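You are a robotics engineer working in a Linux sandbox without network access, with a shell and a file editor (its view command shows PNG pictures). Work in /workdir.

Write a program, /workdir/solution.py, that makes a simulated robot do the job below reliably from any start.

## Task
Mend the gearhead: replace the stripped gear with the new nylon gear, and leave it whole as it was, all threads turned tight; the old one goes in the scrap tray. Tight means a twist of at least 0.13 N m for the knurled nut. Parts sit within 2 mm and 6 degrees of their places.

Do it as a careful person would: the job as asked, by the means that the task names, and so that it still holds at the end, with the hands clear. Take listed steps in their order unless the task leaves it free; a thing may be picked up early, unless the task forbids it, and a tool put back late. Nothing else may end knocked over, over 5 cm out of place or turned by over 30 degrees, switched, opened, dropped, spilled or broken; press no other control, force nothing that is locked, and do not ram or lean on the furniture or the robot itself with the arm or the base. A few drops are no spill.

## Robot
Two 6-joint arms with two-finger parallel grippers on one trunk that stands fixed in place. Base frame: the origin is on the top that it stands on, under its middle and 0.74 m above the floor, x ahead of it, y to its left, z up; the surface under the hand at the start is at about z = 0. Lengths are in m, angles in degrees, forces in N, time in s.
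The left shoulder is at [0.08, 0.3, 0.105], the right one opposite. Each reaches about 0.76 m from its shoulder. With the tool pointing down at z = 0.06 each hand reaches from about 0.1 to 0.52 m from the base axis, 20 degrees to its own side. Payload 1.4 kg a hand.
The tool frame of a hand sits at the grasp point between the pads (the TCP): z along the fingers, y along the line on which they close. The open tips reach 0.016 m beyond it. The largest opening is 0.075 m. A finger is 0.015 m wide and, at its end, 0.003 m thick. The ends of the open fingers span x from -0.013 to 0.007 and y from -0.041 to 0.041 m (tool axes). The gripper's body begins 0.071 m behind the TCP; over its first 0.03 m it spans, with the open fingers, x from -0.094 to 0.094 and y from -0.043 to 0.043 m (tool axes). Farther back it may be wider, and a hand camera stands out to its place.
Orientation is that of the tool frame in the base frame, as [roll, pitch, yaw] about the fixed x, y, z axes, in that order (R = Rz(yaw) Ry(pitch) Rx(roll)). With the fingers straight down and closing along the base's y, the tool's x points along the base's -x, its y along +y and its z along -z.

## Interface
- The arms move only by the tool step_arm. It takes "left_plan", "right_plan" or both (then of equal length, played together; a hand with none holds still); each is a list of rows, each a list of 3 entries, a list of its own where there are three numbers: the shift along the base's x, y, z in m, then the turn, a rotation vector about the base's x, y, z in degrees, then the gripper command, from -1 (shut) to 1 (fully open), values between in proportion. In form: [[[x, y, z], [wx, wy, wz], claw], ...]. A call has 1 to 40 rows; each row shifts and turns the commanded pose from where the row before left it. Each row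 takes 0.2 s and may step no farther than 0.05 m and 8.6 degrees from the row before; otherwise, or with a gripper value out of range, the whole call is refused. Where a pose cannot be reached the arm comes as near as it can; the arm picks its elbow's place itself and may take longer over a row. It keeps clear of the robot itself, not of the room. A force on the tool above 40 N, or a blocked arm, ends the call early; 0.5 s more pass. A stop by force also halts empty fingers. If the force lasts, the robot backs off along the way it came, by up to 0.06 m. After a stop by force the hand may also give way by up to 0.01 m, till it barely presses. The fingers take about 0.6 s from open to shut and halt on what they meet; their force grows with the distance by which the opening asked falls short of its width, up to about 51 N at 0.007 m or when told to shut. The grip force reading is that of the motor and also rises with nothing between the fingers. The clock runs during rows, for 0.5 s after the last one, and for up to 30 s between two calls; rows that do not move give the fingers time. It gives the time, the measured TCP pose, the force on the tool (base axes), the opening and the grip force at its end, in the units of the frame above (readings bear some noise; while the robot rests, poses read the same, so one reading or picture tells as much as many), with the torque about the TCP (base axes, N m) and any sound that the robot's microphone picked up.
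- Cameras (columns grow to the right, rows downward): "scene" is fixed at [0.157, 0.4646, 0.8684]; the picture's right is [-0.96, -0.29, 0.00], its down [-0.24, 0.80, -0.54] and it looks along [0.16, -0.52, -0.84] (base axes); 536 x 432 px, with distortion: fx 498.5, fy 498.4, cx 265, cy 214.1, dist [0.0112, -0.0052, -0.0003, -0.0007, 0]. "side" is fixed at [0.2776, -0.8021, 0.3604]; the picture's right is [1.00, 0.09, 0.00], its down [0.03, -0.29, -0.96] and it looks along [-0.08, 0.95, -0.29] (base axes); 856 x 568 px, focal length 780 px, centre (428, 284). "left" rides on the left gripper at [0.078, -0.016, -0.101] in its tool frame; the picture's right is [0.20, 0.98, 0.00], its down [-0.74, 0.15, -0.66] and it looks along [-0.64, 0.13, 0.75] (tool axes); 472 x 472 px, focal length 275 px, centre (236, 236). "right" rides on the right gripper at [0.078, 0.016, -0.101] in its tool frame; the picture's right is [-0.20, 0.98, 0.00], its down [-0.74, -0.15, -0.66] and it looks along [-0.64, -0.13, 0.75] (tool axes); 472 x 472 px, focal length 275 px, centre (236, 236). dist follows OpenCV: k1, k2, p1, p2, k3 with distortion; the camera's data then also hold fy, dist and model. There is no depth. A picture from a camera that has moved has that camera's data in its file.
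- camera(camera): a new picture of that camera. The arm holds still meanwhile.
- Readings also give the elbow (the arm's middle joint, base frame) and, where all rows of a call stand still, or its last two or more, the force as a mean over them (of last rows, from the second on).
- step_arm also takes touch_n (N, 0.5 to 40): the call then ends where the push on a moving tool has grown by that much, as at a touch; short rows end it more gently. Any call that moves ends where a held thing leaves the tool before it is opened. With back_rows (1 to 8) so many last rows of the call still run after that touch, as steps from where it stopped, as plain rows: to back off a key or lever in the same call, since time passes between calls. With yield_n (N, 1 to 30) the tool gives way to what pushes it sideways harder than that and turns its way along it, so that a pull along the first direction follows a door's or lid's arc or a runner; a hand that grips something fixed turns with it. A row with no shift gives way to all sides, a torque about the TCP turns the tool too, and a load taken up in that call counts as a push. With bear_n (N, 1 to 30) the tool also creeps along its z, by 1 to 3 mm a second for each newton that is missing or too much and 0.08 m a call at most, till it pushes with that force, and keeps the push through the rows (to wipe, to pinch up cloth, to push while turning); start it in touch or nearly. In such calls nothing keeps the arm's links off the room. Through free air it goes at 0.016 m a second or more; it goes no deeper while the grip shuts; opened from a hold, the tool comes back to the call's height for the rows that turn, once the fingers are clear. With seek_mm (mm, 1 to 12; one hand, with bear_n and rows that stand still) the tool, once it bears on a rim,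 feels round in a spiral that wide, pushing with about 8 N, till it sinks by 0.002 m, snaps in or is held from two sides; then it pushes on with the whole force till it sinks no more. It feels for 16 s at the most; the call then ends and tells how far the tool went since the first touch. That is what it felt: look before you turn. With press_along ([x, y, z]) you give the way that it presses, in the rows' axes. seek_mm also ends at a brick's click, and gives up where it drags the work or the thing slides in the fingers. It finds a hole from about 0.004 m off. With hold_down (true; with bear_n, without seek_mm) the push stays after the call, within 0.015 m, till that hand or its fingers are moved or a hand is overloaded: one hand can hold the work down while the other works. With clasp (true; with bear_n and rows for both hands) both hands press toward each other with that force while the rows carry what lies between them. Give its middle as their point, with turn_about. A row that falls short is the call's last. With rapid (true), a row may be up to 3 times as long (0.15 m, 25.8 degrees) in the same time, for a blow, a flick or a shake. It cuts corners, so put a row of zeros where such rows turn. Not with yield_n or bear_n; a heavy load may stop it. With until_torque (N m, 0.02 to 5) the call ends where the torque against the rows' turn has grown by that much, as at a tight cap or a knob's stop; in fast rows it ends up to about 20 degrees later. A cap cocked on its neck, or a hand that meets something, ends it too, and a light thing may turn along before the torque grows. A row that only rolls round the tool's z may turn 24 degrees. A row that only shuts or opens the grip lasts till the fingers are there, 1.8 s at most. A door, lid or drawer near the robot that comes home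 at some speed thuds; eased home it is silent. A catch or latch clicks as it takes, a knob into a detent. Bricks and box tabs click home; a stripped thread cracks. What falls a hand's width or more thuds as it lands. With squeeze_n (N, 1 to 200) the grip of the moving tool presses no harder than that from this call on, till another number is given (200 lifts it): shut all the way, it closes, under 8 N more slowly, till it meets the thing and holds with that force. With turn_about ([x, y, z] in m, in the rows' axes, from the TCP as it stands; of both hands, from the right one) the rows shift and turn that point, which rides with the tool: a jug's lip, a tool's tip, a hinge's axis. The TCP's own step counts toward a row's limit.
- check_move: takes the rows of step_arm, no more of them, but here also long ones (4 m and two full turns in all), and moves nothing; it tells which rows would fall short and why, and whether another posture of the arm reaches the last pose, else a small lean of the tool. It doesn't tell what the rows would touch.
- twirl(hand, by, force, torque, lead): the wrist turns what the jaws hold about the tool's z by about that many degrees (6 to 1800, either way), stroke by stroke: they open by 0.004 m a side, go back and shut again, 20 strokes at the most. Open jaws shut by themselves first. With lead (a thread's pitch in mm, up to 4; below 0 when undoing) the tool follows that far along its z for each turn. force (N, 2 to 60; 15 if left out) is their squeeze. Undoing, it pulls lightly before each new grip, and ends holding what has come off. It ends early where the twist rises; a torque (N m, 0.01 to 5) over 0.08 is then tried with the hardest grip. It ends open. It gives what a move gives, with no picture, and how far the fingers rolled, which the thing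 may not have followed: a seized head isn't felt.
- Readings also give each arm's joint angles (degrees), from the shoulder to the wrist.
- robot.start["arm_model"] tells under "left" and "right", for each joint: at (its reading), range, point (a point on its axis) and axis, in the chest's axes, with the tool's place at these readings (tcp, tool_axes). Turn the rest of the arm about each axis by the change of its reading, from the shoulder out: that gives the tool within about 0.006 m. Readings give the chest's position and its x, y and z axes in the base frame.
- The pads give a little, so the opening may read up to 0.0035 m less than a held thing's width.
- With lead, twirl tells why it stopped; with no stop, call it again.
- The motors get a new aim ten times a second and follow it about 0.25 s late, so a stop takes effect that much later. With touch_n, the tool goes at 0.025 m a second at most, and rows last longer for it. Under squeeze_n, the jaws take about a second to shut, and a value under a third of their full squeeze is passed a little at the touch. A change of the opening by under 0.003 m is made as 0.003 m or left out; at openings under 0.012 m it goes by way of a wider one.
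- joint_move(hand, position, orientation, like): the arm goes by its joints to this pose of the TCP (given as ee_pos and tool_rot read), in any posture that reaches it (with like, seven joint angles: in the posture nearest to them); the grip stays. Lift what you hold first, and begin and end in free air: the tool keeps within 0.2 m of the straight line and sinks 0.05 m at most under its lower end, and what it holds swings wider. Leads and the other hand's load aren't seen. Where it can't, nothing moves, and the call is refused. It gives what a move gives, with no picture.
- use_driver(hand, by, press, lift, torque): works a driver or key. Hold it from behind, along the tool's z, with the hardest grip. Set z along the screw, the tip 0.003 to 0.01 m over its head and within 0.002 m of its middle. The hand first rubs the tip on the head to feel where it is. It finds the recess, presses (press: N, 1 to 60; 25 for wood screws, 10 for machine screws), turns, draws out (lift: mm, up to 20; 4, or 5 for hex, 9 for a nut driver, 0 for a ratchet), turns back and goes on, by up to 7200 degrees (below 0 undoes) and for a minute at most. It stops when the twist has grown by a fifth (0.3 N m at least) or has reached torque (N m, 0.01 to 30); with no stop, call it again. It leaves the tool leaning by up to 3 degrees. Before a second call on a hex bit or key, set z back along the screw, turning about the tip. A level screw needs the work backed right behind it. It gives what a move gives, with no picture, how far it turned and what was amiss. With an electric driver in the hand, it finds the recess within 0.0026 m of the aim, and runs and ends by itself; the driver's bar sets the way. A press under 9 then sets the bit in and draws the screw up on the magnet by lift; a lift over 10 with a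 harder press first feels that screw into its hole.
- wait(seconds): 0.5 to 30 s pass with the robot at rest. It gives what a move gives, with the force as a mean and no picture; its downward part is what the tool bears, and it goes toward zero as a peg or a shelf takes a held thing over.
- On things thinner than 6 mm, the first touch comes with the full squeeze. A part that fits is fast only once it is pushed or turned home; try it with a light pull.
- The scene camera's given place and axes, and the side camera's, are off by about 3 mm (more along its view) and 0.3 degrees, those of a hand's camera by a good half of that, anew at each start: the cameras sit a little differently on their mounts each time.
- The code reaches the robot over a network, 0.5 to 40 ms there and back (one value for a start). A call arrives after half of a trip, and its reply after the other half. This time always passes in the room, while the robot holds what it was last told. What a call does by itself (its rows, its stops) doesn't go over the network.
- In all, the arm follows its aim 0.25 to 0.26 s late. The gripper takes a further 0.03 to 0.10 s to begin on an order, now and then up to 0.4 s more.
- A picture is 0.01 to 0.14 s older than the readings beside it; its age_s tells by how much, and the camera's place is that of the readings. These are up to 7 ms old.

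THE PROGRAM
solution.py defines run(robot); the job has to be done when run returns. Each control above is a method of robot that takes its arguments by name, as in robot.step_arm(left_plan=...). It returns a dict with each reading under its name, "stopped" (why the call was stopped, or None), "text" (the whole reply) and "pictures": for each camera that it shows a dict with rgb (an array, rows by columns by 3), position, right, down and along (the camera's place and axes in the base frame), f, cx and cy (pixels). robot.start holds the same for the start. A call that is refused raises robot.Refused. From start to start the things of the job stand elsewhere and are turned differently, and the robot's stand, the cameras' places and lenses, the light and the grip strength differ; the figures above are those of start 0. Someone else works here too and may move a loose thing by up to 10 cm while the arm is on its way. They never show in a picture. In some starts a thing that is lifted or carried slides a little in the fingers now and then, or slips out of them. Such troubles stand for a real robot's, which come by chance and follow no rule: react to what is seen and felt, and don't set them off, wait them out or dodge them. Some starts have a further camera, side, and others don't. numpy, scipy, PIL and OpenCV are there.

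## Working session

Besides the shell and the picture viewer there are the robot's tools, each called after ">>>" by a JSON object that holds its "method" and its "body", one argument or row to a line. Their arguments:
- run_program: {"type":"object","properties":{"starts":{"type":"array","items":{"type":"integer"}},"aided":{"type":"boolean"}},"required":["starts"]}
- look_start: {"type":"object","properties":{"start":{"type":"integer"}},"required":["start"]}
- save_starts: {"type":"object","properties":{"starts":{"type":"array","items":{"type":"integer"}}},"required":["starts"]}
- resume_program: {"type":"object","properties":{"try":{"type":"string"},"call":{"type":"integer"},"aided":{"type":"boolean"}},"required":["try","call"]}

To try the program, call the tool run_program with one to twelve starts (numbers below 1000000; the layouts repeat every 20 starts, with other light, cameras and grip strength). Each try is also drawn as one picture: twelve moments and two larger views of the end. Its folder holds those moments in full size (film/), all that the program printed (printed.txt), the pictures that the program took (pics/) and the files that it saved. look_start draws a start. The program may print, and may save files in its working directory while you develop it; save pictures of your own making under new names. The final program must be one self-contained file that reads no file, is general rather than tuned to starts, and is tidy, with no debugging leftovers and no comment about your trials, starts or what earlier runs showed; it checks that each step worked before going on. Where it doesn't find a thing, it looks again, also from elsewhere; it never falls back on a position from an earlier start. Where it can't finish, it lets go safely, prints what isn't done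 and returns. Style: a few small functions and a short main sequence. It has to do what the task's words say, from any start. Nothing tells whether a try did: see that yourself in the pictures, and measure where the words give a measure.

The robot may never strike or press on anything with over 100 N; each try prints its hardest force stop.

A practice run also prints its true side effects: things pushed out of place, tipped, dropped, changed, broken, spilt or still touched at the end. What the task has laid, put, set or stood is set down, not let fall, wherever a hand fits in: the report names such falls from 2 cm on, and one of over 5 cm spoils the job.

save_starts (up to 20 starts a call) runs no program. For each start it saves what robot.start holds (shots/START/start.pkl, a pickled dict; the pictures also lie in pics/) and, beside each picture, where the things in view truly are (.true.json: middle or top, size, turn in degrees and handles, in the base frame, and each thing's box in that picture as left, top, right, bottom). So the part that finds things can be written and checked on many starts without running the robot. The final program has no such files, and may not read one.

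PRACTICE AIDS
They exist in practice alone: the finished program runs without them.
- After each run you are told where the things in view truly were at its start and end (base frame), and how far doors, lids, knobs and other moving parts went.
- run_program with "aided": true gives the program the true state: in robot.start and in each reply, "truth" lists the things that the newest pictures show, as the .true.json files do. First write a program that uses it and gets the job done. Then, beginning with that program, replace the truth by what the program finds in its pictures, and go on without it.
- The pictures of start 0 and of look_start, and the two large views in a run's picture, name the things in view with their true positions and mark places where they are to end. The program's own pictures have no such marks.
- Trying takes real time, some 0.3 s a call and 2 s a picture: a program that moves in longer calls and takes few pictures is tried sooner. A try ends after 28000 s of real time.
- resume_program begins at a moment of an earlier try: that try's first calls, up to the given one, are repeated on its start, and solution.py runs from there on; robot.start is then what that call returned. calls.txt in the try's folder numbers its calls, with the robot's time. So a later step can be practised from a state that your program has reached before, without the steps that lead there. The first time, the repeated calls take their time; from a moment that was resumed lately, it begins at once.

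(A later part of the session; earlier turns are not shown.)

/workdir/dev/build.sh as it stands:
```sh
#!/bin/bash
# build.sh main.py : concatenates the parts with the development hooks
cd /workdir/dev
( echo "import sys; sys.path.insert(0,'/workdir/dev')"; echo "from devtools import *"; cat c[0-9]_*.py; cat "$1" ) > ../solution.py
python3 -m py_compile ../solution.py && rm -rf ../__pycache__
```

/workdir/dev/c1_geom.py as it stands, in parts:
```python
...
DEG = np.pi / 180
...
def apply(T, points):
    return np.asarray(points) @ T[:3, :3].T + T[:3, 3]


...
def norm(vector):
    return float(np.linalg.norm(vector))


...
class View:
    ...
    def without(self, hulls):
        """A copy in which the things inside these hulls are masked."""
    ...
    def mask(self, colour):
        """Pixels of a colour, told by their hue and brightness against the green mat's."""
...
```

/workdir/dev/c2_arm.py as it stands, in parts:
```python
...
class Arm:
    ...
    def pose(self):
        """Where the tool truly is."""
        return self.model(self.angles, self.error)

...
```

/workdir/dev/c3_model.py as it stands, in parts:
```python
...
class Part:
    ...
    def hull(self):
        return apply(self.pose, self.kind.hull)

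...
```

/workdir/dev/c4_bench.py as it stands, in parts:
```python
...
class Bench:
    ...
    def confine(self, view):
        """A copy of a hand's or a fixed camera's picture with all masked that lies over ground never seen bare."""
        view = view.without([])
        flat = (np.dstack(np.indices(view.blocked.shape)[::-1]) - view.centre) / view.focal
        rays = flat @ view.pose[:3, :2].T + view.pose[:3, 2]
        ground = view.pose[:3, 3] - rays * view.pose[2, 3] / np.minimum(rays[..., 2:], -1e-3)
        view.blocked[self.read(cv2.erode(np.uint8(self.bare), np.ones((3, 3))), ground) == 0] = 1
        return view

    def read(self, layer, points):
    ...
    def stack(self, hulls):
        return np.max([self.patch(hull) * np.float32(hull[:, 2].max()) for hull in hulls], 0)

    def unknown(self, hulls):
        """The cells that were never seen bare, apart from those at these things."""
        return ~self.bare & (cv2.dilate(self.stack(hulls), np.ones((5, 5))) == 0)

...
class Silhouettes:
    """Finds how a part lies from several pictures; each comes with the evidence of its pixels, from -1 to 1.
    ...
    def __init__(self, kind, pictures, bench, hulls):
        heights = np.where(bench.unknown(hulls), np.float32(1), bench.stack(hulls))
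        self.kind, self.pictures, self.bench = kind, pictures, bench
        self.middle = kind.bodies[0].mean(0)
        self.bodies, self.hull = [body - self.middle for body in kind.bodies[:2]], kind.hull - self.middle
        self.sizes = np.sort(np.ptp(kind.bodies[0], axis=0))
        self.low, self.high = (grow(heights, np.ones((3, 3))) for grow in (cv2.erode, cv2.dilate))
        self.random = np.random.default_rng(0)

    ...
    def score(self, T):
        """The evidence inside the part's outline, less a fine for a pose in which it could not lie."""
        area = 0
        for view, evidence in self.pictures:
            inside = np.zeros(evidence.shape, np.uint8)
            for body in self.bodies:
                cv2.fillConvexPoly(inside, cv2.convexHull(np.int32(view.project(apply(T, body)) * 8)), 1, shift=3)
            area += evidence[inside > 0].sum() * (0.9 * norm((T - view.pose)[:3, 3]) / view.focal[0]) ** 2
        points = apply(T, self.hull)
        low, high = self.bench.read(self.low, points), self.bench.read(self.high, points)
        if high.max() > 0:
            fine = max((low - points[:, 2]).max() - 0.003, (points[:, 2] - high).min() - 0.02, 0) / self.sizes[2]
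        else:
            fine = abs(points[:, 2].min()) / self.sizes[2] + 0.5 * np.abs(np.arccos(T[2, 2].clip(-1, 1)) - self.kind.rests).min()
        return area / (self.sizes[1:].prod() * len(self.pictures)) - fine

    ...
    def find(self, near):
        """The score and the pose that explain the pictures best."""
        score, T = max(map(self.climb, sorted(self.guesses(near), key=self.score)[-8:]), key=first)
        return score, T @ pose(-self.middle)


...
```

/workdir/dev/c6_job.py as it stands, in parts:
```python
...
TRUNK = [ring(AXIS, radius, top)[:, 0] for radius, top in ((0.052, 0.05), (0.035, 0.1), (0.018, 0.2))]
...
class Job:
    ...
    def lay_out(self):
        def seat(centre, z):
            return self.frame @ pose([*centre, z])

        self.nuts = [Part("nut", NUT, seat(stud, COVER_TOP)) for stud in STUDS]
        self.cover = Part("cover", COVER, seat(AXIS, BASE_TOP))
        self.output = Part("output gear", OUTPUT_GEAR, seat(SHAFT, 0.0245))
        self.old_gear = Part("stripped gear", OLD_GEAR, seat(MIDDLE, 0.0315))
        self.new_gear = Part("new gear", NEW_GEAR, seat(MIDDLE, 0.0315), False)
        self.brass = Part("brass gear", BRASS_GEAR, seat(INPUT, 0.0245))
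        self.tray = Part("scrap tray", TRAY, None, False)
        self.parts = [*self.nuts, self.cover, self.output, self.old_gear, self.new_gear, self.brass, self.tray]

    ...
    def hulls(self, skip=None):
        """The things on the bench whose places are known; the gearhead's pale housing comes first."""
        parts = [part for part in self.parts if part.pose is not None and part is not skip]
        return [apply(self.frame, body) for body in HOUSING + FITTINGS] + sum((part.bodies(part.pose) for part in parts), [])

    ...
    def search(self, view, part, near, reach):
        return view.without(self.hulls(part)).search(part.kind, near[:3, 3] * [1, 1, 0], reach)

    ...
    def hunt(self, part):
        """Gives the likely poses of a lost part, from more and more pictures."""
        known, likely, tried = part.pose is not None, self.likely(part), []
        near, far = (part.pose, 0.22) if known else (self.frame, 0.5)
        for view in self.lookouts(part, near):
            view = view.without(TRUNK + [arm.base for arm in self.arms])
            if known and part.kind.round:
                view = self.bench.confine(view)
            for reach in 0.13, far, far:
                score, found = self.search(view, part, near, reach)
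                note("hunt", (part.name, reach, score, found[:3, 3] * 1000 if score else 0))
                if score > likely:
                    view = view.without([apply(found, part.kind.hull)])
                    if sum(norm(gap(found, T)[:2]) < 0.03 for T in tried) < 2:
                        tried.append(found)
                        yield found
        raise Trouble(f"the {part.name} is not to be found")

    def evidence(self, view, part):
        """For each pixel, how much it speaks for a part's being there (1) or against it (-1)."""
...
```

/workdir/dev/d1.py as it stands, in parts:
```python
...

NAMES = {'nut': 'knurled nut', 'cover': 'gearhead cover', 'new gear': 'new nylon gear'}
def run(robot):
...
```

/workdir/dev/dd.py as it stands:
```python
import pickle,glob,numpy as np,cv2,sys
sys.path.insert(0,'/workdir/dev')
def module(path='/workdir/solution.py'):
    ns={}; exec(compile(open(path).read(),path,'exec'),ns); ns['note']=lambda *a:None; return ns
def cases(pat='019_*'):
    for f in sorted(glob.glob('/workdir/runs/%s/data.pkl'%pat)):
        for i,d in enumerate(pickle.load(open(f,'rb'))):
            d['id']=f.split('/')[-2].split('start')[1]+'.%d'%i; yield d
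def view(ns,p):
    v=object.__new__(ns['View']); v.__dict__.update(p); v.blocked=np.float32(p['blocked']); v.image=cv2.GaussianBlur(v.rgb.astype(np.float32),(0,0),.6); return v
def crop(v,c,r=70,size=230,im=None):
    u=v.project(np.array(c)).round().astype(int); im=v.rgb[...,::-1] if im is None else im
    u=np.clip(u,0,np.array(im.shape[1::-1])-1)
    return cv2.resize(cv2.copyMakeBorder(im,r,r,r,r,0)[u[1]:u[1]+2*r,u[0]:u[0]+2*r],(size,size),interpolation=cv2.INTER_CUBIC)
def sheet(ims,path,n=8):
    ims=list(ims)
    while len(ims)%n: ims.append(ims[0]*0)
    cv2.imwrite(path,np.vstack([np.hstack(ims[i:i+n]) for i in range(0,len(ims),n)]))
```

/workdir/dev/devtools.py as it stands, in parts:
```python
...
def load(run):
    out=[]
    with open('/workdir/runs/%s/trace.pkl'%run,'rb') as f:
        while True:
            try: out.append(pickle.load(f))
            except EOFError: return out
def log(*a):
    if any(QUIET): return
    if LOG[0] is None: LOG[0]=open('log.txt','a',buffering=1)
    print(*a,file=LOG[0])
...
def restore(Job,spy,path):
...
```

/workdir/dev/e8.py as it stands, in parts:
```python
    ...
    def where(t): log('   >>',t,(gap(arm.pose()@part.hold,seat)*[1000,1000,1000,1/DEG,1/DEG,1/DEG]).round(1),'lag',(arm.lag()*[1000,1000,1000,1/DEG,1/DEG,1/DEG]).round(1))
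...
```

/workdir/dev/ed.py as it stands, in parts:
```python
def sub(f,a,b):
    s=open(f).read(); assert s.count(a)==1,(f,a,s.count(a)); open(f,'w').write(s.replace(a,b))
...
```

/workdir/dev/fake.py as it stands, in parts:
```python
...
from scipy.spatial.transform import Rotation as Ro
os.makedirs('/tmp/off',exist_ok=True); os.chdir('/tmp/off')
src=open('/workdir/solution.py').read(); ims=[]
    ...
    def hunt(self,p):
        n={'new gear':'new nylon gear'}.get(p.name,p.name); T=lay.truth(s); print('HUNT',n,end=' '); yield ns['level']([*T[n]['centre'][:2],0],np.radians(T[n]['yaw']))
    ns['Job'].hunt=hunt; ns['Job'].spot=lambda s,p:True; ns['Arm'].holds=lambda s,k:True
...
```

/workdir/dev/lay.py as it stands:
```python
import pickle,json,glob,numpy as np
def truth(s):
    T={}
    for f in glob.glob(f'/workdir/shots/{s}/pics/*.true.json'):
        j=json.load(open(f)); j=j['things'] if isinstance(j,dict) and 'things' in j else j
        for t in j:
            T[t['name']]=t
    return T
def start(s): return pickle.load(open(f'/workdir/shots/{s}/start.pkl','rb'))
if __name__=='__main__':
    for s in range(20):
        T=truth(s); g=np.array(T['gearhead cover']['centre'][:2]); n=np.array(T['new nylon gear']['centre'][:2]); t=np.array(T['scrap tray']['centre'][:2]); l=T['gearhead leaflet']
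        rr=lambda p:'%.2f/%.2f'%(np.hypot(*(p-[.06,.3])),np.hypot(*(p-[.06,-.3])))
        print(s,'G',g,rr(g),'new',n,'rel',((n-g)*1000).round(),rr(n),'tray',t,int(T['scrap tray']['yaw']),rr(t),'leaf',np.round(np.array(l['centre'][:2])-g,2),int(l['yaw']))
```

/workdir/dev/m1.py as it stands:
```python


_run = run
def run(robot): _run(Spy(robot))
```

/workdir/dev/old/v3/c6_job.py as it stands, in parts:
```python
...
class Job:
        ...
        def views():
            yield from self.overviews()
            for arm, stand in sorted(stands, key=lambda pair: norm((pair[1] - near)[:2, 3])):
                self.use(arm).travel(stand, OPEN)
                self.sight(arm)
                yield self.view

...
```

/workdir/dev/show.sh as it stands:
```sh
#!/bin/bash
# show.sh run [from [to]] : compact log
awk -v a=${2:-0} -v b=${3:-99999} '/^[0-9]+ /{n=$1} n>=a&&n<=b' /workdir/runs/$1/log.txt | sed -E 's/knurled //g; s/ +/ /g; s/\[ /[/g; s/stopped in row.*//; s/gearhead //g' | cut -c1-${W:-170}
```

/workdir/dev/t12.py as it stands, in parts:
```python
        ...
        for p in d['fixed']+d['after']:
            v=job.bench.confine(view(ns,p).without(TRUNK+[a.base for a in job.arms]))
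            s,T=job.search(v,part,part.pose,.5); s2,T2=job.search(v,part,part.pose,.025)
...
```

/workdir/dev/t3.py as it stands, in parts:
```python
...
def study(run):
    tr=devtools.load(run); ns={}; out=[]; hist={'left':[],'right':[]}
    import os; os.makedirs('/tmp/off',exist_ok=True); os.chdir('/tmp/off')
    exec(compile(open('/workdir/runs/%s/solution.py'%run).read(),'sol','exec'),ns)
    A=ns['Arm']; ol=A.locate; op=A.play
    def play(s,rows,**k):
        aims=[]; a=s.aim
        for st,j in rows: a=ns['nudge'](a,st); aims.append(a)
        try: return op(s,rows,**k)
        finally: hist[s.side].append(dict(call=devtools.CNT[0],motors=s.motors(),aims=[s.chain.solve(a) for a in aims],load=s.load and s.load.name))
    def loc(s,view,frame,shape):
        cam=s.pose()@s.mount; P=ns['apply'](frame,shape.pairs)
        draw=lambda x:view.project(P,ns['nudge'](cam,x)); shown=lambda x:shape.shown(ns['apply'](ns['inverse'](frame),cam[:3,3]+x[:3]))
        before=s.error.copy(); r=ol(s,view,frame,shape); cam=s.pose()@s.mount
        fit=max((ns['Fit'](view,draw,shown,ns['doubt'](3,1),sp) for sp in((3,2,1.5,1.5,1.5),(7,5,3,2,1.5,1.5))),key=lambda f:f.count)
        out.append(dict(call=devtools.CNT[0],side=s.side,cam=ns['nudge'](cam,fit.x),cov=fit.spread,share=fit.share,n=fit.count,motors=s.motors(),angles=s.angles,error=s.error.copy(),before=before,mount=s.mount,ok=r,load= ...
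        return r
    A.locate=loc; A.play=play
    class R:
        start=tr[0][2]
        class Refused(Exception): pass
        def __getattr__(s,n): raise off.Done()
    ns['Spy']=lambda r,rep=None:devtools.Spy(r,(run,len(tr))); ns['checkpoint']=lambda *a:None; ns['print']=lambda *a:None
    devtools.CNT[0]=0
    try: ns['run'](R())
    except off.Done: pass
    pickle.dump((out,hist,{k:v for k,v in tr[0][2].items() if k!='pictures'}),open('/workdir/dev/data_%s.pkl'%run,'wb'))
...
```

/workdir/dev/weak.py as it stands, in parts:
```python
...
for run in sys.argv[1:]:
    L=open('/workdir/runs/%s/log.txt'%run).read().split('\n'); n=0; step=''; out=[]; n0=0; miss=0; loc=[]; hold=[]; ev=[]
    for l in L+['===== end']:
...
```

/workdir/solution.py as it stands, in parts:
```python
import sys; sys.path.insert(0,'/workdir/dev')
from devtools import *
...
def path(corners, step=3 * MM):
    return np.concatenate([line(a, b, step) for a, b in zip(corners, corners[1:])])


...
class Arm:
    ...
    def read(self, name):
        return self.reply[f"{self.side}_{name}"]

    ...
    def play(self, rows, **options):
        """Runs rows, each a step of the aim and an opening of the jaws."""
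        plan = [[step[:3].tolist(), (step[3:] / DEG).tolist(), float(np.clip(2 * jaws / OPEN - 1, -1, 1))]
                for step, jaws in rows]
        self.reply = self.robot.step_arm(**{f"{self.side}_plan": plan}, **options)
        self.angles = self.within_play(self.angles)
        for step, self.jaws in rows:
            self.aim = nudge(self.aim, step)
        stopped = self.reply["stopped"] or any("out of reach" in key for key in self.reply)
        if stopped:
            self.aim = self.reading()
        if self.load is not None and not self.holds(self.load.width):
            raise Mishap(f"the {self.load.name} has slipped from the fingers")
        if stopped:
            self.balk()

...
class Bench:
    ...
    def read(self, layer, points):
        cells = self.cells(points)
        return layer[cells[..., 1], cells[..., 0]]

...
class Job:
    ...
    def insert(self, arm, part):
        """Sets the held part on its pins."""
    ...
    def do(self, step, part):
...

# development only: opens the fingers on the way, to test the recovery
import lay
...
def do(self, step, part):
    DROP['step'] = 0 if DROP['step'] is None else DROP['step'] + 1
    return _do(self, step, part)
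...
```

View /tmp/bare.png

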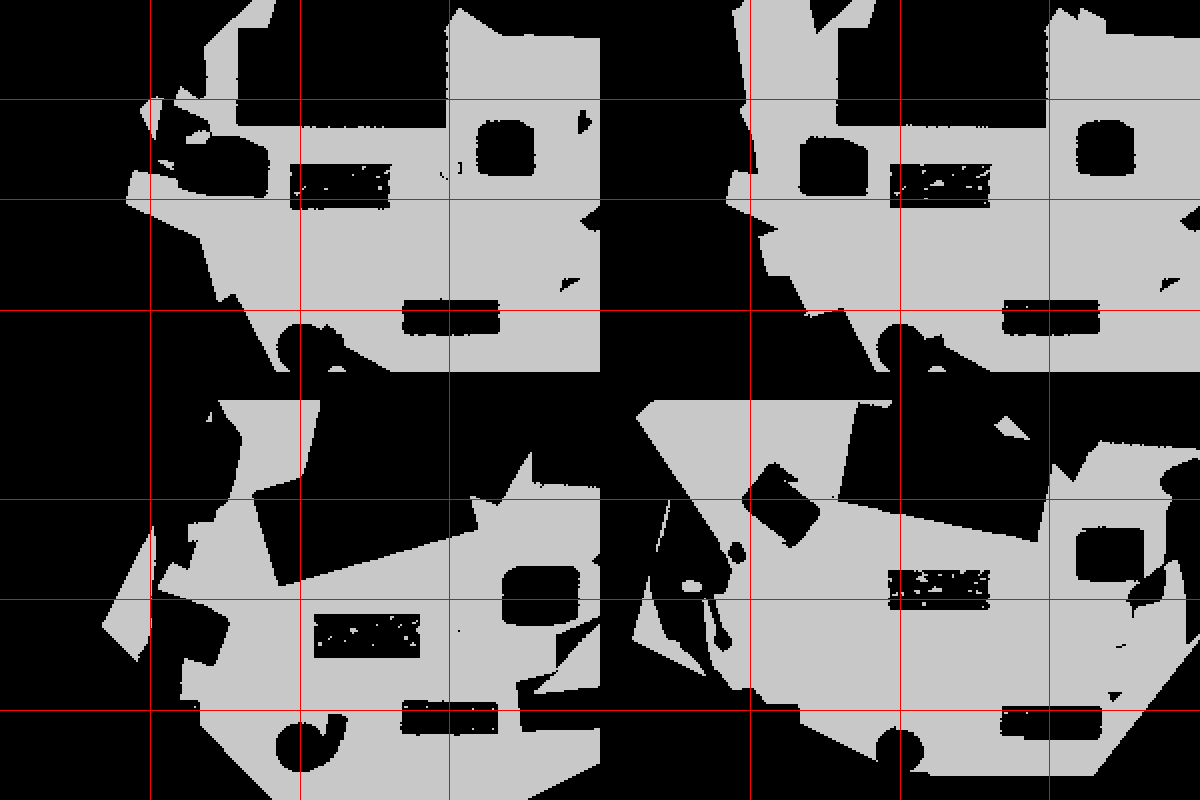

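```bash
cd /workdir && cat > dev/dumplies.py <<'E'
"""replays runs from a checkpoint and dumps every inspection and hunt picture with the truth"""
import sys,os,re,pickle,copy; sys.path.insert(0,'/workdir/dev')
import numpy as np,devtools
os.makedirs('/tmp/off',exist_ok=True); os.chdir('/tmp/off')
class End(BaseException): pass
for run in sys.argv[1:]:
    txt=open('/workdir/runs/%s/log.txt'%run).read(); tr=devtools.load(run); out=[]
    blocks=re.split(r'=== checkpoint (\d+) after call (\d+)',txt)
    for k in range(1,len(blocks),3):
        cp,call,body=blocks[k],int(blocks[k+1]),blocks[k+2]
        if 'LIES' not in body and '# hunt' not in body: continue
        ns={}; exec(compile(open('/workdir/runs/%s/solution.py'%run).read().split('# development only')[0],run,'exec'),ns)
        class R:
            class Refused(Exception): pass
            n=call; start=tr[0][2]; truth={}
            def __getattr__(s,name):
                def f(**kw):
                    R.n+=1
                    if R.n>=len(tr) or tr[R.n][0]!=name: raise End(R.n)
                    r=tr[R.n][2]
                    for x in r.get('truth') or []:
                        if 'centre' in x and x['name']!='knurled nut': R.truth[x['name']]=x
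                    R.nuts=[x for x in r.get('truth') or [] if x['name']=='knurled nut'] or getattr(R,'nuts',[])
                    return r
                return f
        def pack(v): return {k:(np.uint8(x) if k=='blocked' else x) for k,x in v.__dict__.items() if k!='image'}
        def state(part): return dict(run=run,call=R.n,frame=job.frame,bare=job.bench.bare.copy(),index=job.parts.index(part),name=part.name,
            parts=[(p.name,p.pose,p.fitted,p.seat) for p in job.parts],truth=dict(R.truth),nuts=R.nuts)
        def note(tag,view=None,fit=None,*more):
            if tag=='LIES': out.append(dict(state(more[0]),kind='lies',views=[pack(v) for v in view],found=more[1],score=more[2]))
        ns['note']=note
        lo=ns['Job'].lookouts
        def lookouts(self,part,near):
            for v in lo(self,part,near):
                out.append(dict(state(part),kind='hunt',views=[pack(v)],near=near)); yield v
        ns['Job'].lookouts=lookouts
        # the injected opening of the jaws is part of the recorded rows
        pl=ns['Arm'].play
        def play(self,rows,**o):
            if R.n+1<len(tr) and tr[R.n+1][0]=='step_arm':
                plan=tr[R.n+1][1].get(self.side+'_plan')
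                if plan: rows=[(np.r_[a,np.radians(b)],(g+1)*.0375) for a,b,g in plan]
            return pl(self,rows,**o)
        ns['Arm'].play=play
        job=devtools.restore(ns['Job'],R(),'%s/cp%s'%(run,cp))
        todo=[(job.take_off,p) for p in (*job.nuts,job.cover,job.output,job.old_gear)]+[(job.put_on,p) for p in (job.new_gear,job.output,job.cover,*job.nuts)]
        try: job.do(*todo[int(cp)]); e='ok'
        except (End,Exception) as x: e=repr(x)
        print(run,cp,e,len(out),flush=True)
    if out: pickle.dump(out,open('/workdir/dev/lies_%s.pkl'%run,'wb'))
E
grep -l "LIES\|# hunt" runs/02[12]_*/log.txt | cut -d/ -f2 | tr '\n' ' '; df -h /workdir | tail -1
(python3 dev/dumplies.py $(grep -l "LIES\|# hunt" runs/022_*/log.txt | cut -d/ -f2) > /tmp/d22.txt 2>&1 &  python3 dev/dumplies.py $(grep -l "LIES\|# hunt" runs/021_*/log.txt | cut -d/ -f2) > /tmp/d21.txt 2>&1; wait); cat /tmp/d22.txt /tmp/d21.txt
```

```text
021_start100 021_start101 021_start103 021_start104 021_start105 021_start106 021_start107 021_start109 021_start111 022_start106 022_start111 022_start113 022_start114 022_start116 022_start117 022_start125 /dev/vda        252G   13G   70G  15% /
The nut has slipped from the fingers; trying again
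The right hand was stopped on its way; trying again
The right hand was stopped on its way; trying again
The right hand was stopped on its way; trying again
The right hand was stopped on its way; trying again
The right hand was stopped on its way; trying again
022_start106 00 Trouble('the nut keeps going wrong') 6
The output gear has slipped from the fingers; trying again
The output gear has slipped from the fingers; trying again
022_start111 08 ok 7
The cover has slipped from the fingers; trying again
022_start113 04 ok 2
022_start114 08 ok 1
The cover has slipped from the fingers; trying again
022_start114 09 Trouble('the cover cannot be picked up') 13
The cover has slipped from the fingers; trying again
022_start116 04 ok 5
The output gear has slipped from the fingers; trying again
022_start116 08 ok 6
The output gear has slipped from the fingers; trying again
The output gear is not in the fingers; trying again
The output gear is not in the fingers; trying again
The right hand was stopped on its way; trying again
The right hand was stopped on its way; trying again
022_start117 08 Trouble('the output gear cannot be picked up') 15
022_start125 06 ok 1
The output gear has slipped from the fingers; trying again
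021_start100 05 ok 1
The output gear has slipped from the fingers; trying again
021_start101 05 ok 2
The output gear has slipped from the fingers; trying again
021_start103 08 ok 2
The output gear has slipped from the fingers; trying again
021_start104 05 ok 2
The cover has slipped from the fingers; trying again
021_start105 09 ok 2
021_start105 12 ok 3
The nut has slipped from the fingers; trying again
The right hand was stopped on its way; trying again
The right hand was stopped on its way; trying again
The right hand was stopped on its way; trying again
The right hand was stopped on its way; trying again
The right hand was stopped on its way; trying again
021_start106 00 Trouble('the nut keeps going wrong') 2
021_start107 06 ok 1
The nut has slipped from the fingers; trying again
The right hand was stopped on its way; trying again
021_start107 10 ok 2
The nut has slipped from the fingers; trying again
The right hand was stopped on its way; trying again
The right hand was stopped on its way; trying again
The nut is not in the fingers; trying again
021_start107 12 Trouble('the nut cannot be picked up') 21
The stripped gear has slipped from the fingers; trying again
021_start109 06 Trouble('the stripped gear cannot be picked up') 12
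The cover has slipped from the fingers; trying again
The cover has slipped from the fingers; trying again
021_start111 09 Trouble('the cover cannot be picked up') 22
```

```bash
cd /workdir && mkdir -p dev/old/v7 && cp dev/c[0-9]_* dev/old/v7/ && cat dev/ed.py && cat > /tmp/e.py <<'E'
import sys; sys.path.insert(0,'/workdir/dev')
from ed import *
sub('c4_bench.py','''        """A copy of a hand's or a fixed camera's picture with all masked that lies over ground never seen bare."""
        view = view.without([])
        flat = (np.dstack(np.indices(view.blocked.shape)[::-1]) - view.centre) / view.focal
        rays = flat @ view.pose[:3, :2].T + view.pose[:3, 2]
        ground = view.pose[:3, 3] - rays * view.pose[2, 3] / np.minimum(rays[..., 2:], -1e-3)
        view.blocked[self.read(cv2.erode(np.uint8(self.bare), np.ones((3, 3))), ground) == 0] = 1
        return view
''','''        """A copy of a picture with all masked that is too large for a gear or lies over ground never seen bare."""
        view = view.without([])
        flat = (np.dstack(np.indices(view.blocked.shape)[::-1]) - view.centre) / view.focal
        rays = flat @ view.pose[:3, :2].T + view.pose[:3, 2]
        depth = view.pose[2, 3] / np.maximum(-rays[..., 2:], 1e-3)
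        patches = cv2.connectedComponents(cv2.erode(np.uint8(view.mask("other") > view.blocked), np.ones((3, 3))))[1]
        areas = np.bincount(patches.ravel(), (depth.ravel() / view.focal[0]) ** 2)
        large = cv2.dilate(np.uint8((patches > 0) & (areas[patches] > 0.075 ** 2)), np.ones((5, 5)))
        bare = self.read(cv2.erode(np.uint8(self.bare), np.ones((3, 3))), view.pose[:3, 3] + rays * depth)
        view.blocked[bare <= large] = 1
        return view
''')
sub('c4_bench.py','''        heights = np.where(bench.unknown(hulls), np.float32(1), bench.stack(hulls))
        self.kind,''','''        self.kind,''')
sub('c4_bench.py','''        self.low, self.high = (grow(heights, np.ones((3, 3))) for grow in (cv2.erode, cv2.dilate))
''','''        self.low = cv2.erode(bench.stack(hulls) + bench.unknown(hulls), np.ones((3, 3)))
        self.high = cv2.dilate(bench.stack(hulls), np.ones((3, 3)))
''')
sub('c4_bench.py','''        if high.max() > 0:
            fine = max((low - points[:, 2]).max() - 0.003, (points[:, 2] - high).min() - 0.02, 0) / self.sizes[2]
        else:
            fine = abs(points[:, 2].min()) / self.sizes[2] + 0.5 * np.abs(np.arccos(T[2, 2].clip(-1, 1)) - self.kind.rests).min()
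''','''        fine = max((low - points[:, 2]).max() - 0.003, (points[:, 2] - high).min() - 0.02, 0) / self.sizes[2]
        if not high.any():
            fine += abs(points[:, 2].min()) / self.sizes[2] + 0.5 * np.abs(np.arccos(T[2, 2].clip(-1, 1)) - self.kind.rests).min()
''')
sub('c6_job.py','''                view = self.bench.confine(view)
''','''                view = self.bench.confine(view.without(self.hulls(part)))
''')
E
cd dev && python3 /tmp/e.py && cat > t13.py <<'E'
"""finder and hunt on the dumped pictures"""
from dd import *
import time,devtools
ns=module(); globals().update({k:v for k,v in ns.items() if not k.startswith('__') and k not in('run','log','load','save')})
class Rb:
    class Refused(Exception): pass
NAMES={'cover':'gearhead cover','new gear':'new nylon gear'}
for f in sorted(glob.glob('/workdir/dev/lies_%s*.pkl'%sys.argv[1])):
    data=pickle.load(open(f,'rb')); r=Rb(); r.start=pickle.load(open('/workdir/runs/%s/trace.pkl'%data[0]['run'],'rb'))[2]
    for d in data[:int(sys.argv[3]) if sys.argv[3:] else 99]:
        if sys.argv[2] not in d['name']: continue
        job=Job(r); job.frame=d['frame']; job.bench.bare=d['bare'].copy(); job.lay_out()
        for p,(n,T,fi,s) in zip(job.parts,d['parts']): p.pose,p.fitted=T,fi
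        part=job.parts[d['index']]; views=[view(ns,p) for p in d['views']]
        ts=d['nuts'] if d['name']=='nut' else [d['truth'].get(NAMES.get(d['name'],d['name']))]
        def err(c): 
            t=min([t for t in ts if t],key=lambda t:norm(t['centre']-c),default=None)
            return ('err %.0f/%d'%(norm((t['centre']-c))*1000,t['tilt'])) if t else '?'
        mid=[0,0,part.kind.hull[:,2].max()/2]
        if d['kind']=='hunt':
            v=views[0].without(TRUNK+[a.base for a in job.arms])
            if part.kind.round: v=job.bench.confine(v.without(job.hulls(part)))
            s,T=job.search(v,part,d['near'],.22)
            print(d['run'],d['call'],d['name'],'HUNT %.2f'%s,err(apply(T,mid)) if s else ''); continue
        s,T=Silhouettes(part.kind,[(v,job.evidence(v,part)) for v in views],job.bench,job.hulls(part)).find(part.pose[:3,3])
        o=d['found']
        print(d['run'],d['call'],d['name'],'centre',err(part.pose[:3,3]),'| old %.2f %s t%d | new %.2f %s t%d'%(d['score'],err(apply(o,mid)),np.arccos(o[2,2])/DEG,s,err(apply(T,mid)),np.arccos(T[2,2])/DEG),(T[:3,3]*1000).round(),flush=True)
E
bash build.sh m1.py && (python3 t13.py 022 gear > /tmp/a.txt 2>&1 & python3 t13.py 021 gear 5 > /tmp/b.txt 2>&1; wait); cat /tmp/a.txt /tmp/b.txt
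```

```text
def sub(f,a,b):
    s=open(f).read(); assert s.count(a)==1,(f,a,s.count(a)); open(f,'w').write(s.replace(a,b))
def cut(f,a,b,new):
    s=open(f).read(); i=s.index(a); j=s.index(b,i) if b else len(s); open(f,'w').write(s[:i]+new+s[j:])
022_start111 365 output gear centre err 26/0 | old 0.67 err 1/0 t0 | new 0.67 err 1/0 t0 [ 346. -264.    0.]
022_start111 412 output gear centre err 123/120 | old 0.34 err 2/120 t119 | new 0.34 err 2/120 t119 [ 365. -155.   29.]
022_start111 424 output gear centre err 18/120 | old 0.37 err 2/120 t119 | new 0.37 err 2/120 t119 [ 365. -155.   29.]
022_start111 449 output gear centre err 45/120 | old 0.43 err 2/120 t119 | new 0.43 err 2/120 t120 [ 349. -164.   29.]
022_start111 461 output gear centre err 17/120 | old 0.38 err 2/120 t119 | new 0.38 err 2/120 t119 [ 349. -165.   29.]
022_start111 493 output gear centre err 28/45 | old 0.55 err 3/45 t44 | new 0.55 err 2/45 t45 [ 353. -282.    5.]
022_start111 524 output gear centre err 26/0 | old 0.67 err 1/0 t0 | new 0.67 err 1/0 t0 [ 351. -265.    0.]
022_start114 376 output gear centre err 27/0 | old 0.69 err 8/0 t0 | new 0.69 err 7/0 t0 [ 357. -207.    0.]
022_start116 552 output gear centre err 49/45 | old 0.44 err 6/45 t41 | new 0.44 err 6/45 t41 [ 278. -127.   26.]
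022_start117 380 output gear centre err 119/120 | old 0.17 err 181/120 t81 | new 0.26 err 11/120 t115 [ 257. -222.   25.]
022_start117 392 output gear centre err 161/120 | old 0.23 err 288/120 t115 | new -0.06 err 142/120 t39 [ 348. -134.   53.]
022_start117 404 output gear centre err 282/120 | old 0.70 err 287/120 t25 | new -22.84 err 263/120 t168 [ 456. -414.   74.]
022_start117 427 output gear centre err 296/120 | old 0.58 err 309/120 t27 | new -0.05 err 293/120 t120 [ 443. -457.   30.]
022_start117 450 output gear centre err 320/120 | old 0.50 err 336/120 t121 | new -0.36 err 346/120 t44 [ 609. -326.   16.]
022_start117 471 output gear centre err 324/120 | old 0.32 err 384/120 t102 | new -0.04 err 258/120 t120 [ 443. -409.   29.]
022_start117 481 output gear centre err 382/120 | old 0.95 err 558/120 t45 | new -0.00 err 567/120 t0 [ 823. -331.    0.]
022_start117 483 output gear HUNT 0.00 
022_start117 495 output gear centre err 348/120 | old 0.34 err 387/120 t100 | new -0.06 err 518/120 t119 [ 781. -286.   29.]
022_start117 505 output gear centre err 384/120 | old 0.96 err 555/120 t44 | new -0.00 err 541/120 t120 [ 819. -328.   29.]
022_start117 506 output gear HUNT 0.00 
022_start117 516 output gear centre err 392/120 | old 0.46 err 554/120 t119 | new 0.08 err 363/120 t119 [ 616. -294.   29.]
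022_start117 528 output gear centre err 349/120 | old 0.69 err 476/120 t53 | new -0.08 err 547/120 t129 [ 806. -396.   36.]
022_start117 530 output gear HUNT 0.05 err 413/120
022_start117 540 output gear centre err 361/120 | old 0.61 err 545/120 t120 | new -0.04 err 554/120 t44 [ 822. -338.    5.]
022_start125 301 stripped gear centre err 84/0 | old 0.76 err 1/0 t0 | new 0.76 err 1/0 t0 [245. -75.   0.]
021_start100 271 output gear centre err 36/45 | old 0.64 err 5/45 t46 | new 0.64 err 5/45 t46 [ 355. -198.    3.]
021_start101 270 output gear centre err 65/69 | old 0.23 err 19/69 t86 | new 0.23 err 19/69 t86 [309. -90.  20.]
021_start101 282 output gear centre err 29/69 | old 0.26 err 6/69 t75 | new 0.26 err 6/69 t75 [ 300. -104.   16.]
021_start103 384 output gear centre err 48/45 | old 0.50 err 6/45 t46 | new 0.50 err 6/45 t46 [ 271. -222.    3.]
021_start103 396 output gear centre err 26/45 | old 0.50 err 6/45 t46 | new 0.50 err 6/45 t46 [ 271. -221.    3.]
021_start104 291 output gear centre err 35/45 | old 0.58 err 6/45 t43 | new 0.58 err 6/45 t43 [277. -96.   2.]
021_start104 303 output gear centre err 24/45 | old 0.59 err 6/45 t44 | new 0.59 err 6/45 t44 [277. -96.   3.]
021_start107 304 stripped gear centre err 12/0 | old 0.73 err 8/0 t0 | new 0.73 err 8/0 t0 [219. -33.   0.]
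021_start109 293 stripped gear centre err 9/180 | old 0.73 err 4/180 t174 | new 0.73 err 4/180 t174 [256. -24.  14.]
021_start109 326 stripped gear centre err 26/180 | old 0.75 err 4/180 t179 | new 0.75 err 4/180 t179 [ 393. -236.   15.]
021_start109 357 stripped gear centre err 31/180 | old 0.76 err 3/180 t179 | new 0.76 err 3/180 t179 [ 396. -241.   15.]
021_start109 369 stripped gear centre err 9/180 | old 0.74 err 3/180 t179 | new 0.74 err 3/180 t179 [ 396. -241.   15.]
021_start109 401 stripped gear centre err 31/180 | old 0.76 err 4/180 t179 | new 0.76 err 4/180 t179 [ 397. -240.   15.]
```

```bash
cd /workdir/dev && (python3 t13.py 02 nut 8 > /tmp/a.txt 2>&1; python3 t13.py 022 cover 4 >> /tmp/a.txt 2>&1 &  sed -i 's/v=job.bench.confine(view(ns,p).without(TRUNK+\[a.base for a in job.arms\]))/v=job.bench.confine(view(ns,p).without(TRUNK+[a.base for a in job.arms]+job.hulls(part)))/' t12.py; python3 t12.py gear > /tmp/b.txt 2>&1; wait); cat /tmp/a.txt; cut -c1-220 /tmp/b.txt
```

```text
021_start105 653 nut centre err 13/90 | old 0.35 err 7/90 t90 | new 0.35 err 7/90 t90 [ 222. -158.    9.]
021_start106 78 nut centre err 35/90 | old 0.46 err 7/90 t89 | new 0.46 err 7/90 t89 [ 264. -284.    9.]
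021_start106 90 nut centre err 10/90 | old 0.45 err 7/90 t89 | new 0.45 err 7/90 t89 [ 264. -284.    9.]
021_start107 536 nut centre err 25/39 | old 0.57 err 7/39 t111 | new 0.57 err 7/39 t111 [ 268. -192.   12.]
021_start107 718 nut centre err 63/0 | old 0.00 err 17/0 t129 | new 0.00 err 26/0 t93 [333. -71.  60.]
021_start107 720 nut HUNT 0.01 err 196/0
021_start107 732 nut centre err 428/0 | old 0.08 err 556/0 t89 | new 0.44 err 385/0 t90 [665.  82.   9.]
021_start107 745 nut centre err 368/0 | old 0.43 err 483/0 t94 | new -0.04 err 429/0 t90 [ 611. -546.    9.]
021_start107 755 nut HUNT 0.00 
021_start107 765 nut centre err 457/0 | old -0.59 err 497/0 t89 | new -0.09 err 571/0 t90 [ 624. -734.    9.]
022_start106 77 nut centre err 77/90 | old 0.72 err 9/90 t117 | new 0.72 err 6/90 t88 [ 249. -324.   10.]
022_start106 89 nut centre err 13/90 | old 0.63 err 6/90 t90 | new 0.63 err 6/90 t92 [ 248. -324.   12.]
022_start106 111 nut centre err 10/90 | old 0.61 err 7/90 t91 | new 0.61 err 7/90 t92 [ 251. -338.   11.]
022_start106 133 nut centre err 16/90 | old 0.58 err 6/90 t94 | new 0.58 err 6/90 t95 [ 248. -324.   11.]
022_start106 155 nut centre err 10/90 | old 0.58 err 6/90 t90 | new 0.56 err 7/90 t90 [ 251. -338.   10.]
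022_start106 177 nut centre err 10/90 | old 0.55 err 7/90 t94 | new 0.55 err 7/90 t93 [ 250. -338.   12.]
022_start113 251 cover centre err 68/12 | old 0.77 err 9/12 t12 | new 0.77 err 9/12 t12 [ 260. -110.   38.]
022_start113 261 cover centre err 60/12 | old 0.78 err 8/12 t11 | new 0.78 err 8/12 t11 [ 258. -110.   40.]
022_start114 462 cover centre err 129/177 | old 0.67 err 11/177 t0 | new 0.67 err 11/177 t0 [ 124. -124.    0.]
022_start114 474 cover centre err 19/177 | old 1.02 err 6/177 t0 | new 1.02 err 6/177 t0 [ 129. -124.   -0.]
022_start114 507 cover centre err 17/177 | old 1.02 err 6/177 t0 | new 1.02 err 7/177 t0 [ 165. -103.    1.]
022_start116 257 cover centre err 79/0 | old 0.72 err 11/0 t7 | new 0.72 err 11/0 t7 [262. -80.  52.]
022_start116 290 cover centre err 18/0 | old 0.74 err 6/0 t0 | new 0.75 err 6/0 t0 [116. -57.   0.]
022_start116 319 cover centre err 18/0 | old 0.76 err 6/0 t0 | new 0.76 err 6/0 t0 [117. -80.   0.]
022_start116 350 cover centre err 18/0 | old 0.76 err 6/0 t0 | new 0.76 err 6/0 t0 [116. -80.   0.]
0.4 output gear z45 s 0.33 err 3 tilt 100/97 t 2.4 0.7  cost 3.2 w43 tool 25 slope -4 left 30 roll 52 -> [ 310. -274.    4.] | 
0.5 new gear z8 s 0.78 err 2 tilt 0/0 t 1.5 0.4  cost 1.5 w40 tool 0 slope 0 left 0 roll 17 -> [ 284. -272.    5.] |  1.00 1.00 0.00 0.00 1.00
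1.4 output gear z51 s 0.52 err 4 tilt 7/0 t 2.3 3.2  cost 0.7 w43 tool 7 slope -4 left 0 roll 34 -> [ 316. -256.    0.] | 
1.5 new gear z8 s 0.82 err 1 tilt 0/0 t 2.0 0.5  cost 1.4 w40 tool 0 slope 0 left 0 roll -4 -> [ 316. -256.    5.] |  0.94 1.00 0.00 1.00 1.00
13.4 output gear z40 s 0.41 err 8 tilt 131/123 t 2.5 1.0  cost 14.9 w43 tool 25 slope -14 left 82 roll 14 -> [ 289. -297.   19.] | 
13.5 new gear z10 s 0.62 err 4 tilt 11/161 t 2.4 0.4 BAD cost 4.8 w40 tool 34 slope 3 left 0 roll -77 -> [ 284. -280.    9.] |  0.88 0.38 1.00 1.00 0.65
16.4 output gear z49 s 0.42 err 17 tilt 50/54 t 2.2 0.9  cost 8.3 w7 tool 20 slope 0 left 0 roll -39 -> [ 340. -272.    0.] | 
16.5 new gear z8 s 0.77 err 16 tilt 0/0 t 1.8 0.4  cost 1.4 w40 tool 0 slope 0 left 0 roll -11 -> [ 324. -248.    5.] |  0.77 0.00(F0.47) 0.00 1.00 1.00
19.4 output gear z51 s 0.40 err 6 tilt 10/0 t 2.2 2.8  cost 0.3 w43 tool 2 slope 0 left 0 roll 52 -> [ 372. -240.    0.] | 
19.5 new gear z8 s 1.00 err 5 tilt 0/0 t 1.8 0.4  cost 1.4 w40 tool 0 slope 0 left 0 roll -20 -> [ 228. -152.    5.] |  0.00 0.77 1.00 0.00 1.00
2.4 output gear z44 s 0.51 err 11 tilt 25/0 t 1.5 1.3 BAD cost 1.3 w43 tool 9 slope 8 left 0 roll -74 -> [ 340. -176.    0.] | 
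2.5 stripped gear z39 s 0.46 err 9 tilt 8/0 t 2.2 0.4  cost 3.6 w40 tool 1 slope -1 left 0 roll 40 -> [ 348. -192.    6.] | 
2.6 new gear z8 s 0.78 err 9 tilt 179/180 t 1.4 0.5  cost 7.9 w40 tool 29 slope 0 left 105 roll -18 -> [ 275. -179.   21.] |  0.96 0.00 0.00 0.00 0.95
8.4 output gear z46 s 0.29 err 8 tilt 90/90 t 2.1 0.6  cost 15.5 w7 tool 11 slope -8 left 52 roll 69 -> [ 318. -281.    8.] | 
8.5 new gear z8 s 0.76 err 8 tilt 0/0 t 1.4 0.4  cost 1.4 w40 tool 0 slope 0 left 0 roll -4 -> [ 292. -240.    5.] |  1.00 1.00 0.00 0.00 1.00
```

```bash
cd /workdir && W=420 bash dev/show.sh 022_start114 322 345 | grep -v "# locate\|# at"; python3 - <<'E'
import sys; sys.path.insert(0,'dev')
import devtools
tr=devtools.load('022_start114')
for k in range(324,340):
    n,kw,r=tr[k]
    if n=='step_arm': print(k,r['right_joint angles'],r['right_ee_pos'],r['right_tool_rot'],[ (a,b) for a,b in r.items() if 'reach' in a or 'joints' in a and 'angles' not in a])
print(tr[0][2]['arm_model']['right']['range'])
E
```

```text
322 step l n4 d[-0.1 0.6 30.1] w[0. -0. 0.] g28.8 -> t461/1161 [286.8 215.8 50. ] F [-0.8, -0.8, -0.9] Mz -0.01 o28.8 gf0 
 truth: stripped gear [287, 219, 12] t0 y-10
323 step l n4 d[-0.1 0.7 73. ] w[-0. 0.1 0.1] g28.8 -> t462/1163 [287. 216.4 123.7] F [-0.4, -0.1, 0.5] Mz 0.02 o28.8 gf0 
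324 camera left
 # search scrap tray 0.02 0.99970603
=== checkpoint 07 after call 324
===== put on new gear
325 step l n5 d[-15.9 114.5 -1.4] w[0.3 0.8 33.4] g28.8 -> t464/1167 [273.1 331.8 124.3] F [2.0, 0.5, -0.6] Mz -0.03 o28.8 gf0 
326 step r n8 d[-94.1 156. 1.7] w[0.1 -0.7 113.5] g39.5 -> t466/1171 [175.4 -168.3 126. ] F [0.7, 0.0, -1.1] Mz -0.02 o39.8 gf0 
327 camera right
 # search new gear 0.02 0.9995002
 # new gear share 0.97 n 194 [0. -0.3 0.2 0.3 -0. 9.2] [163.383 -181.405 0.156] -77.47503051121056
328 step r n8 d[-6.3 -8.3 -72.5] w[-0.1 1. -47.3] g33.5 -> t470/1177 [168.6 -180.1 53.9] F [0.1, -0.9, -0.8] Mz -0.04 o33.8 gf0 
329 camera right
 # search new gear 0.02 0.9995002
 # new gear share 0.99 n 190 [0.1 -0.1 0.2 0.5 -0.5 -2.3] [163.869 -181.173 0.227] -77.60734603398792
330 step r n2 d[1.1 4.3 -10.7] w[0.3 -0.4 -0.7] g33.5 -> t471/1181 [169.3 -174.9 44. ] F [0.5, 0.0, 1.5] Mz 0.03 o33.8 gf0 
331 step r n2 d[0.2 -0.9 -16.7] w[-0.2 0. 0.2] g33.5 -> t472/1183 [169.1 -175.1 34. ] F [-0.8, 0.3, -0.3] Mz -0.02 o33.8 gf0 right hand out of reach, approached as far as the arm can: row 2 (row 2: the arm would meet the robot's body; short by 0.006 m and 0.0 degrees)
 # MISHAP the right hand was stopped on its way
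332 step r n1 d[0. 0. 0.] w[0. 0. 0.] g43.8 -> t473/1184 [169.1 -175.1 34. ] F [0.35, 0.56, 0.21] Mz -0.04 o43.8 gf0 
333 step r n5 d[1.4 -0.3 90.8] w[0. 0. -0.1] g43.8 -> t474/1186 [170.2 -175.8 122.2] F [0.9, -0.8, 0.7] Mz 0.01 o43.8 gf0 
334 step r n5 d[-0.1 -1.7 -0.1] w[0. 0.8 -59.7] g39.5 -> t476/1189 [170.9 -176.3 123.1] F [0.3, 1.1, 1.3] Mz 0.05 o39.8 gf0 
335 camera right
 # search new gear 0.02 0.9995002
 # new gear share 0.98 n 196 [-0.1 0.3 0.2 -0.1 -0.4 -1.5] [163.518 -181.039 0.152] -77.69053161828057
336 step r n3 d[-1.9 -0.5 -70. ] w[-0. 0.1 -0.8] g33.5 -> t478/1194 [169.1 -178. 54.5] F [0.0, 1.3, 0.7] Mz 0.02 o33.8 gf0 
337 camera right
 # search new gear 0.02 0.9995002
 # new gear share 0.97 n 192 [-0.1 0.4 0.3 -0.3 -0.7 3.8] [163.767 -181.24 0.267] -77.47086826035996
338 step r n2 d[0.2 1. -11.5] w[0.1 -0. 0.5] g33.5 -> t480/1199 [169.4 -177.4 42.8] F [0.4, 1.3, -0.2] Mz -0.04 o33.8 gf0 
339 step r n2 d[-0.8 0.6 -15.7] w[0.4 -0.4 0.4] g33.5 -> t481/1200 [168.8 -177.2 27.3] F [-0.1, -0.3, -0.2] Mz -0.01 o33.8 gf0 
340 step r n1 d[-0.3 0.3 -3.2] w[-0. 0.1 0.1] g33.5 -> t482/1202 [168.9 -176.9 23.2] F [-0.4, 0.8, 1.6] Mz -0.01 o33.8 gf0 
 # take [-0.55 0.29 -0.07]
341 step r n2 d[0. 0. 0.] w[0. 0. 0.] g0.0 -> t483/1205 [168.4 -177.4 23. ] F [-0.07, -0.01, 0.21] Mz 0.01 o19.0 gf56 
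 truth: new nylon gear [170, -181, 8] t0 y-168
342 camera right
 # hold share 0.94 n 134 [0.4 -0. -0.1 -0.2 -3.5 5.6] [-0.645 -0.014 22.764] [0.109 -0.047]
 # carry [55.83 55.83 87.05 87.05 87.05 87.05 87.05 87.05 87.05 88.79 88.79 88.79 88.78 88.78 88.77]
343 step r n15 d[101.7 49.1 64.4] w[-1.2 -1. 91.5] g0.0 -> t486/1216 [269. -127.8 86.2] F [-0.9, -2.2, -0.7] Mz -0.04 o19.0 gf55 
 truth: new nylon gear [270, -131, 71] t0 y-77
344 camera right
 # hold share 0.92 n 130 [0.5 0. 0. 0.3 1.4 -0.6] [-0.699 0.009 22.809] [0.031 -0.031]
345 step r n1 d[0. 1.6 -8.8] w[0.3 0.2 0.4] g0.0 -> t487/1219 [269.8 -126.7 79.2] F [-0.5, 0.3, 0.5] Mz 0.03 o19.0 gf55 
 truth: new nylon gear [270, -131, 64] t0 y-76
325 [-7.0, -5.0, 0.0, 109.7, 74.4, 90.2, 0.1] [0.2671, -0.3258, 0.123] [-179.8, 0.9, 172.9] [("left joints allow a turn about the tool's z of", [120.0, -130.0])]
326 [59.1, -16.6, 0.0, 118.3, 77.0, 89.7, -47.1] [0.1754, -0.1683, 0.126] [-179.2, 1.1, -73.8] [("right joints allow a turn about the tool's z of", [190.0, -70.0])]
328 [49.9, -13.2, 0.0, 132.5, 60.2, 89.5, -9.4] [0.1686, -0.1801, 0.0539] [179.6, 0.6, -120.7] [("right joints allow a turn about the tool's z of", [140.0, -120.0])]
330 [50.5, -12.1, 0.0, 133.9, 57.1, 89.6, -7.9] [0.1693, -0.1749, 0.044] [179.8, 1.3, -121.5] [("right joints allow a turn about the tool's z of", [140.0, -120.0])]
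331 [50.5, -11.3, 0.0, 135.7, 54.4, 89.6, -7.9] [0.1691, -0.1751, 0.034] [179.8, 1.2, -121.6] [('right hand out of reach, approached as far as the arm can', "row 2 (row 2: the arm would meet the robot's body; short by 0.006 m and 0.0 degrees)"), ("right joints allow a turn about the tool's z of", [140.0, -120.0])]
332 [50.5, -11.3, 0.0, 135.7, 54.4, 89.6, -7.9] [0.1691, -0.1751, 0.034] [179.8, 1.3, -121.6] [("right joints allow a turn about the tool's z of", [140.0, -120.0])]
333 [50.2, -14.5, 0.0, 117.7, 76.0, 89.6, -8.3] [0.1702, -0.1758, 0.1222] [179.8, 0.9, -121.5] [("right joints allow a turn about the tool's z of", [140.0, -120.0])]
334 [38.2, -17.2, 0.0, 119.5, 76.8, 89.8, 39.1] [0.1709, -0.1763, 0.1231] [179.2, 0.6, 179.1] [("right joints allow a turn about the tool's z of", [80.0, -180.0])]
336 [38.1, -16.0, 0.0, 134.4, 60.7, 89.8, 40.1] [0.1691, -0.178, 0.0545] [179.3, 0.6, 178.0] [("right joints allow a turn about the tool's z of", [80.0, -180.0])]
338 [38.2, -14.6, 0.0, 136.2, 57.9, 89.8, 39.8] [0.1694, -0.1774, 0.0428] [179.6, 0.2, 178.4] [("right joints allow a turn about the tool's z of", [80.0, -180.0])]
339 [38.4, -14.0, 0.0, 139.4, 53.5, 89.9, 39.7] [0.1688, -0.1772, 0.0273] [179.2, 0.8, 178.7] [("right joints allow a turn about the tool's z of", [80.0, -40.0])]
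[[-148.0, 173.0], [-88.0, 118.0], [0.0, 0.0], [2.0, 175.0], [-88.0, 88.0], [2.0, 178.0], [-118.0, 118.0]]
```

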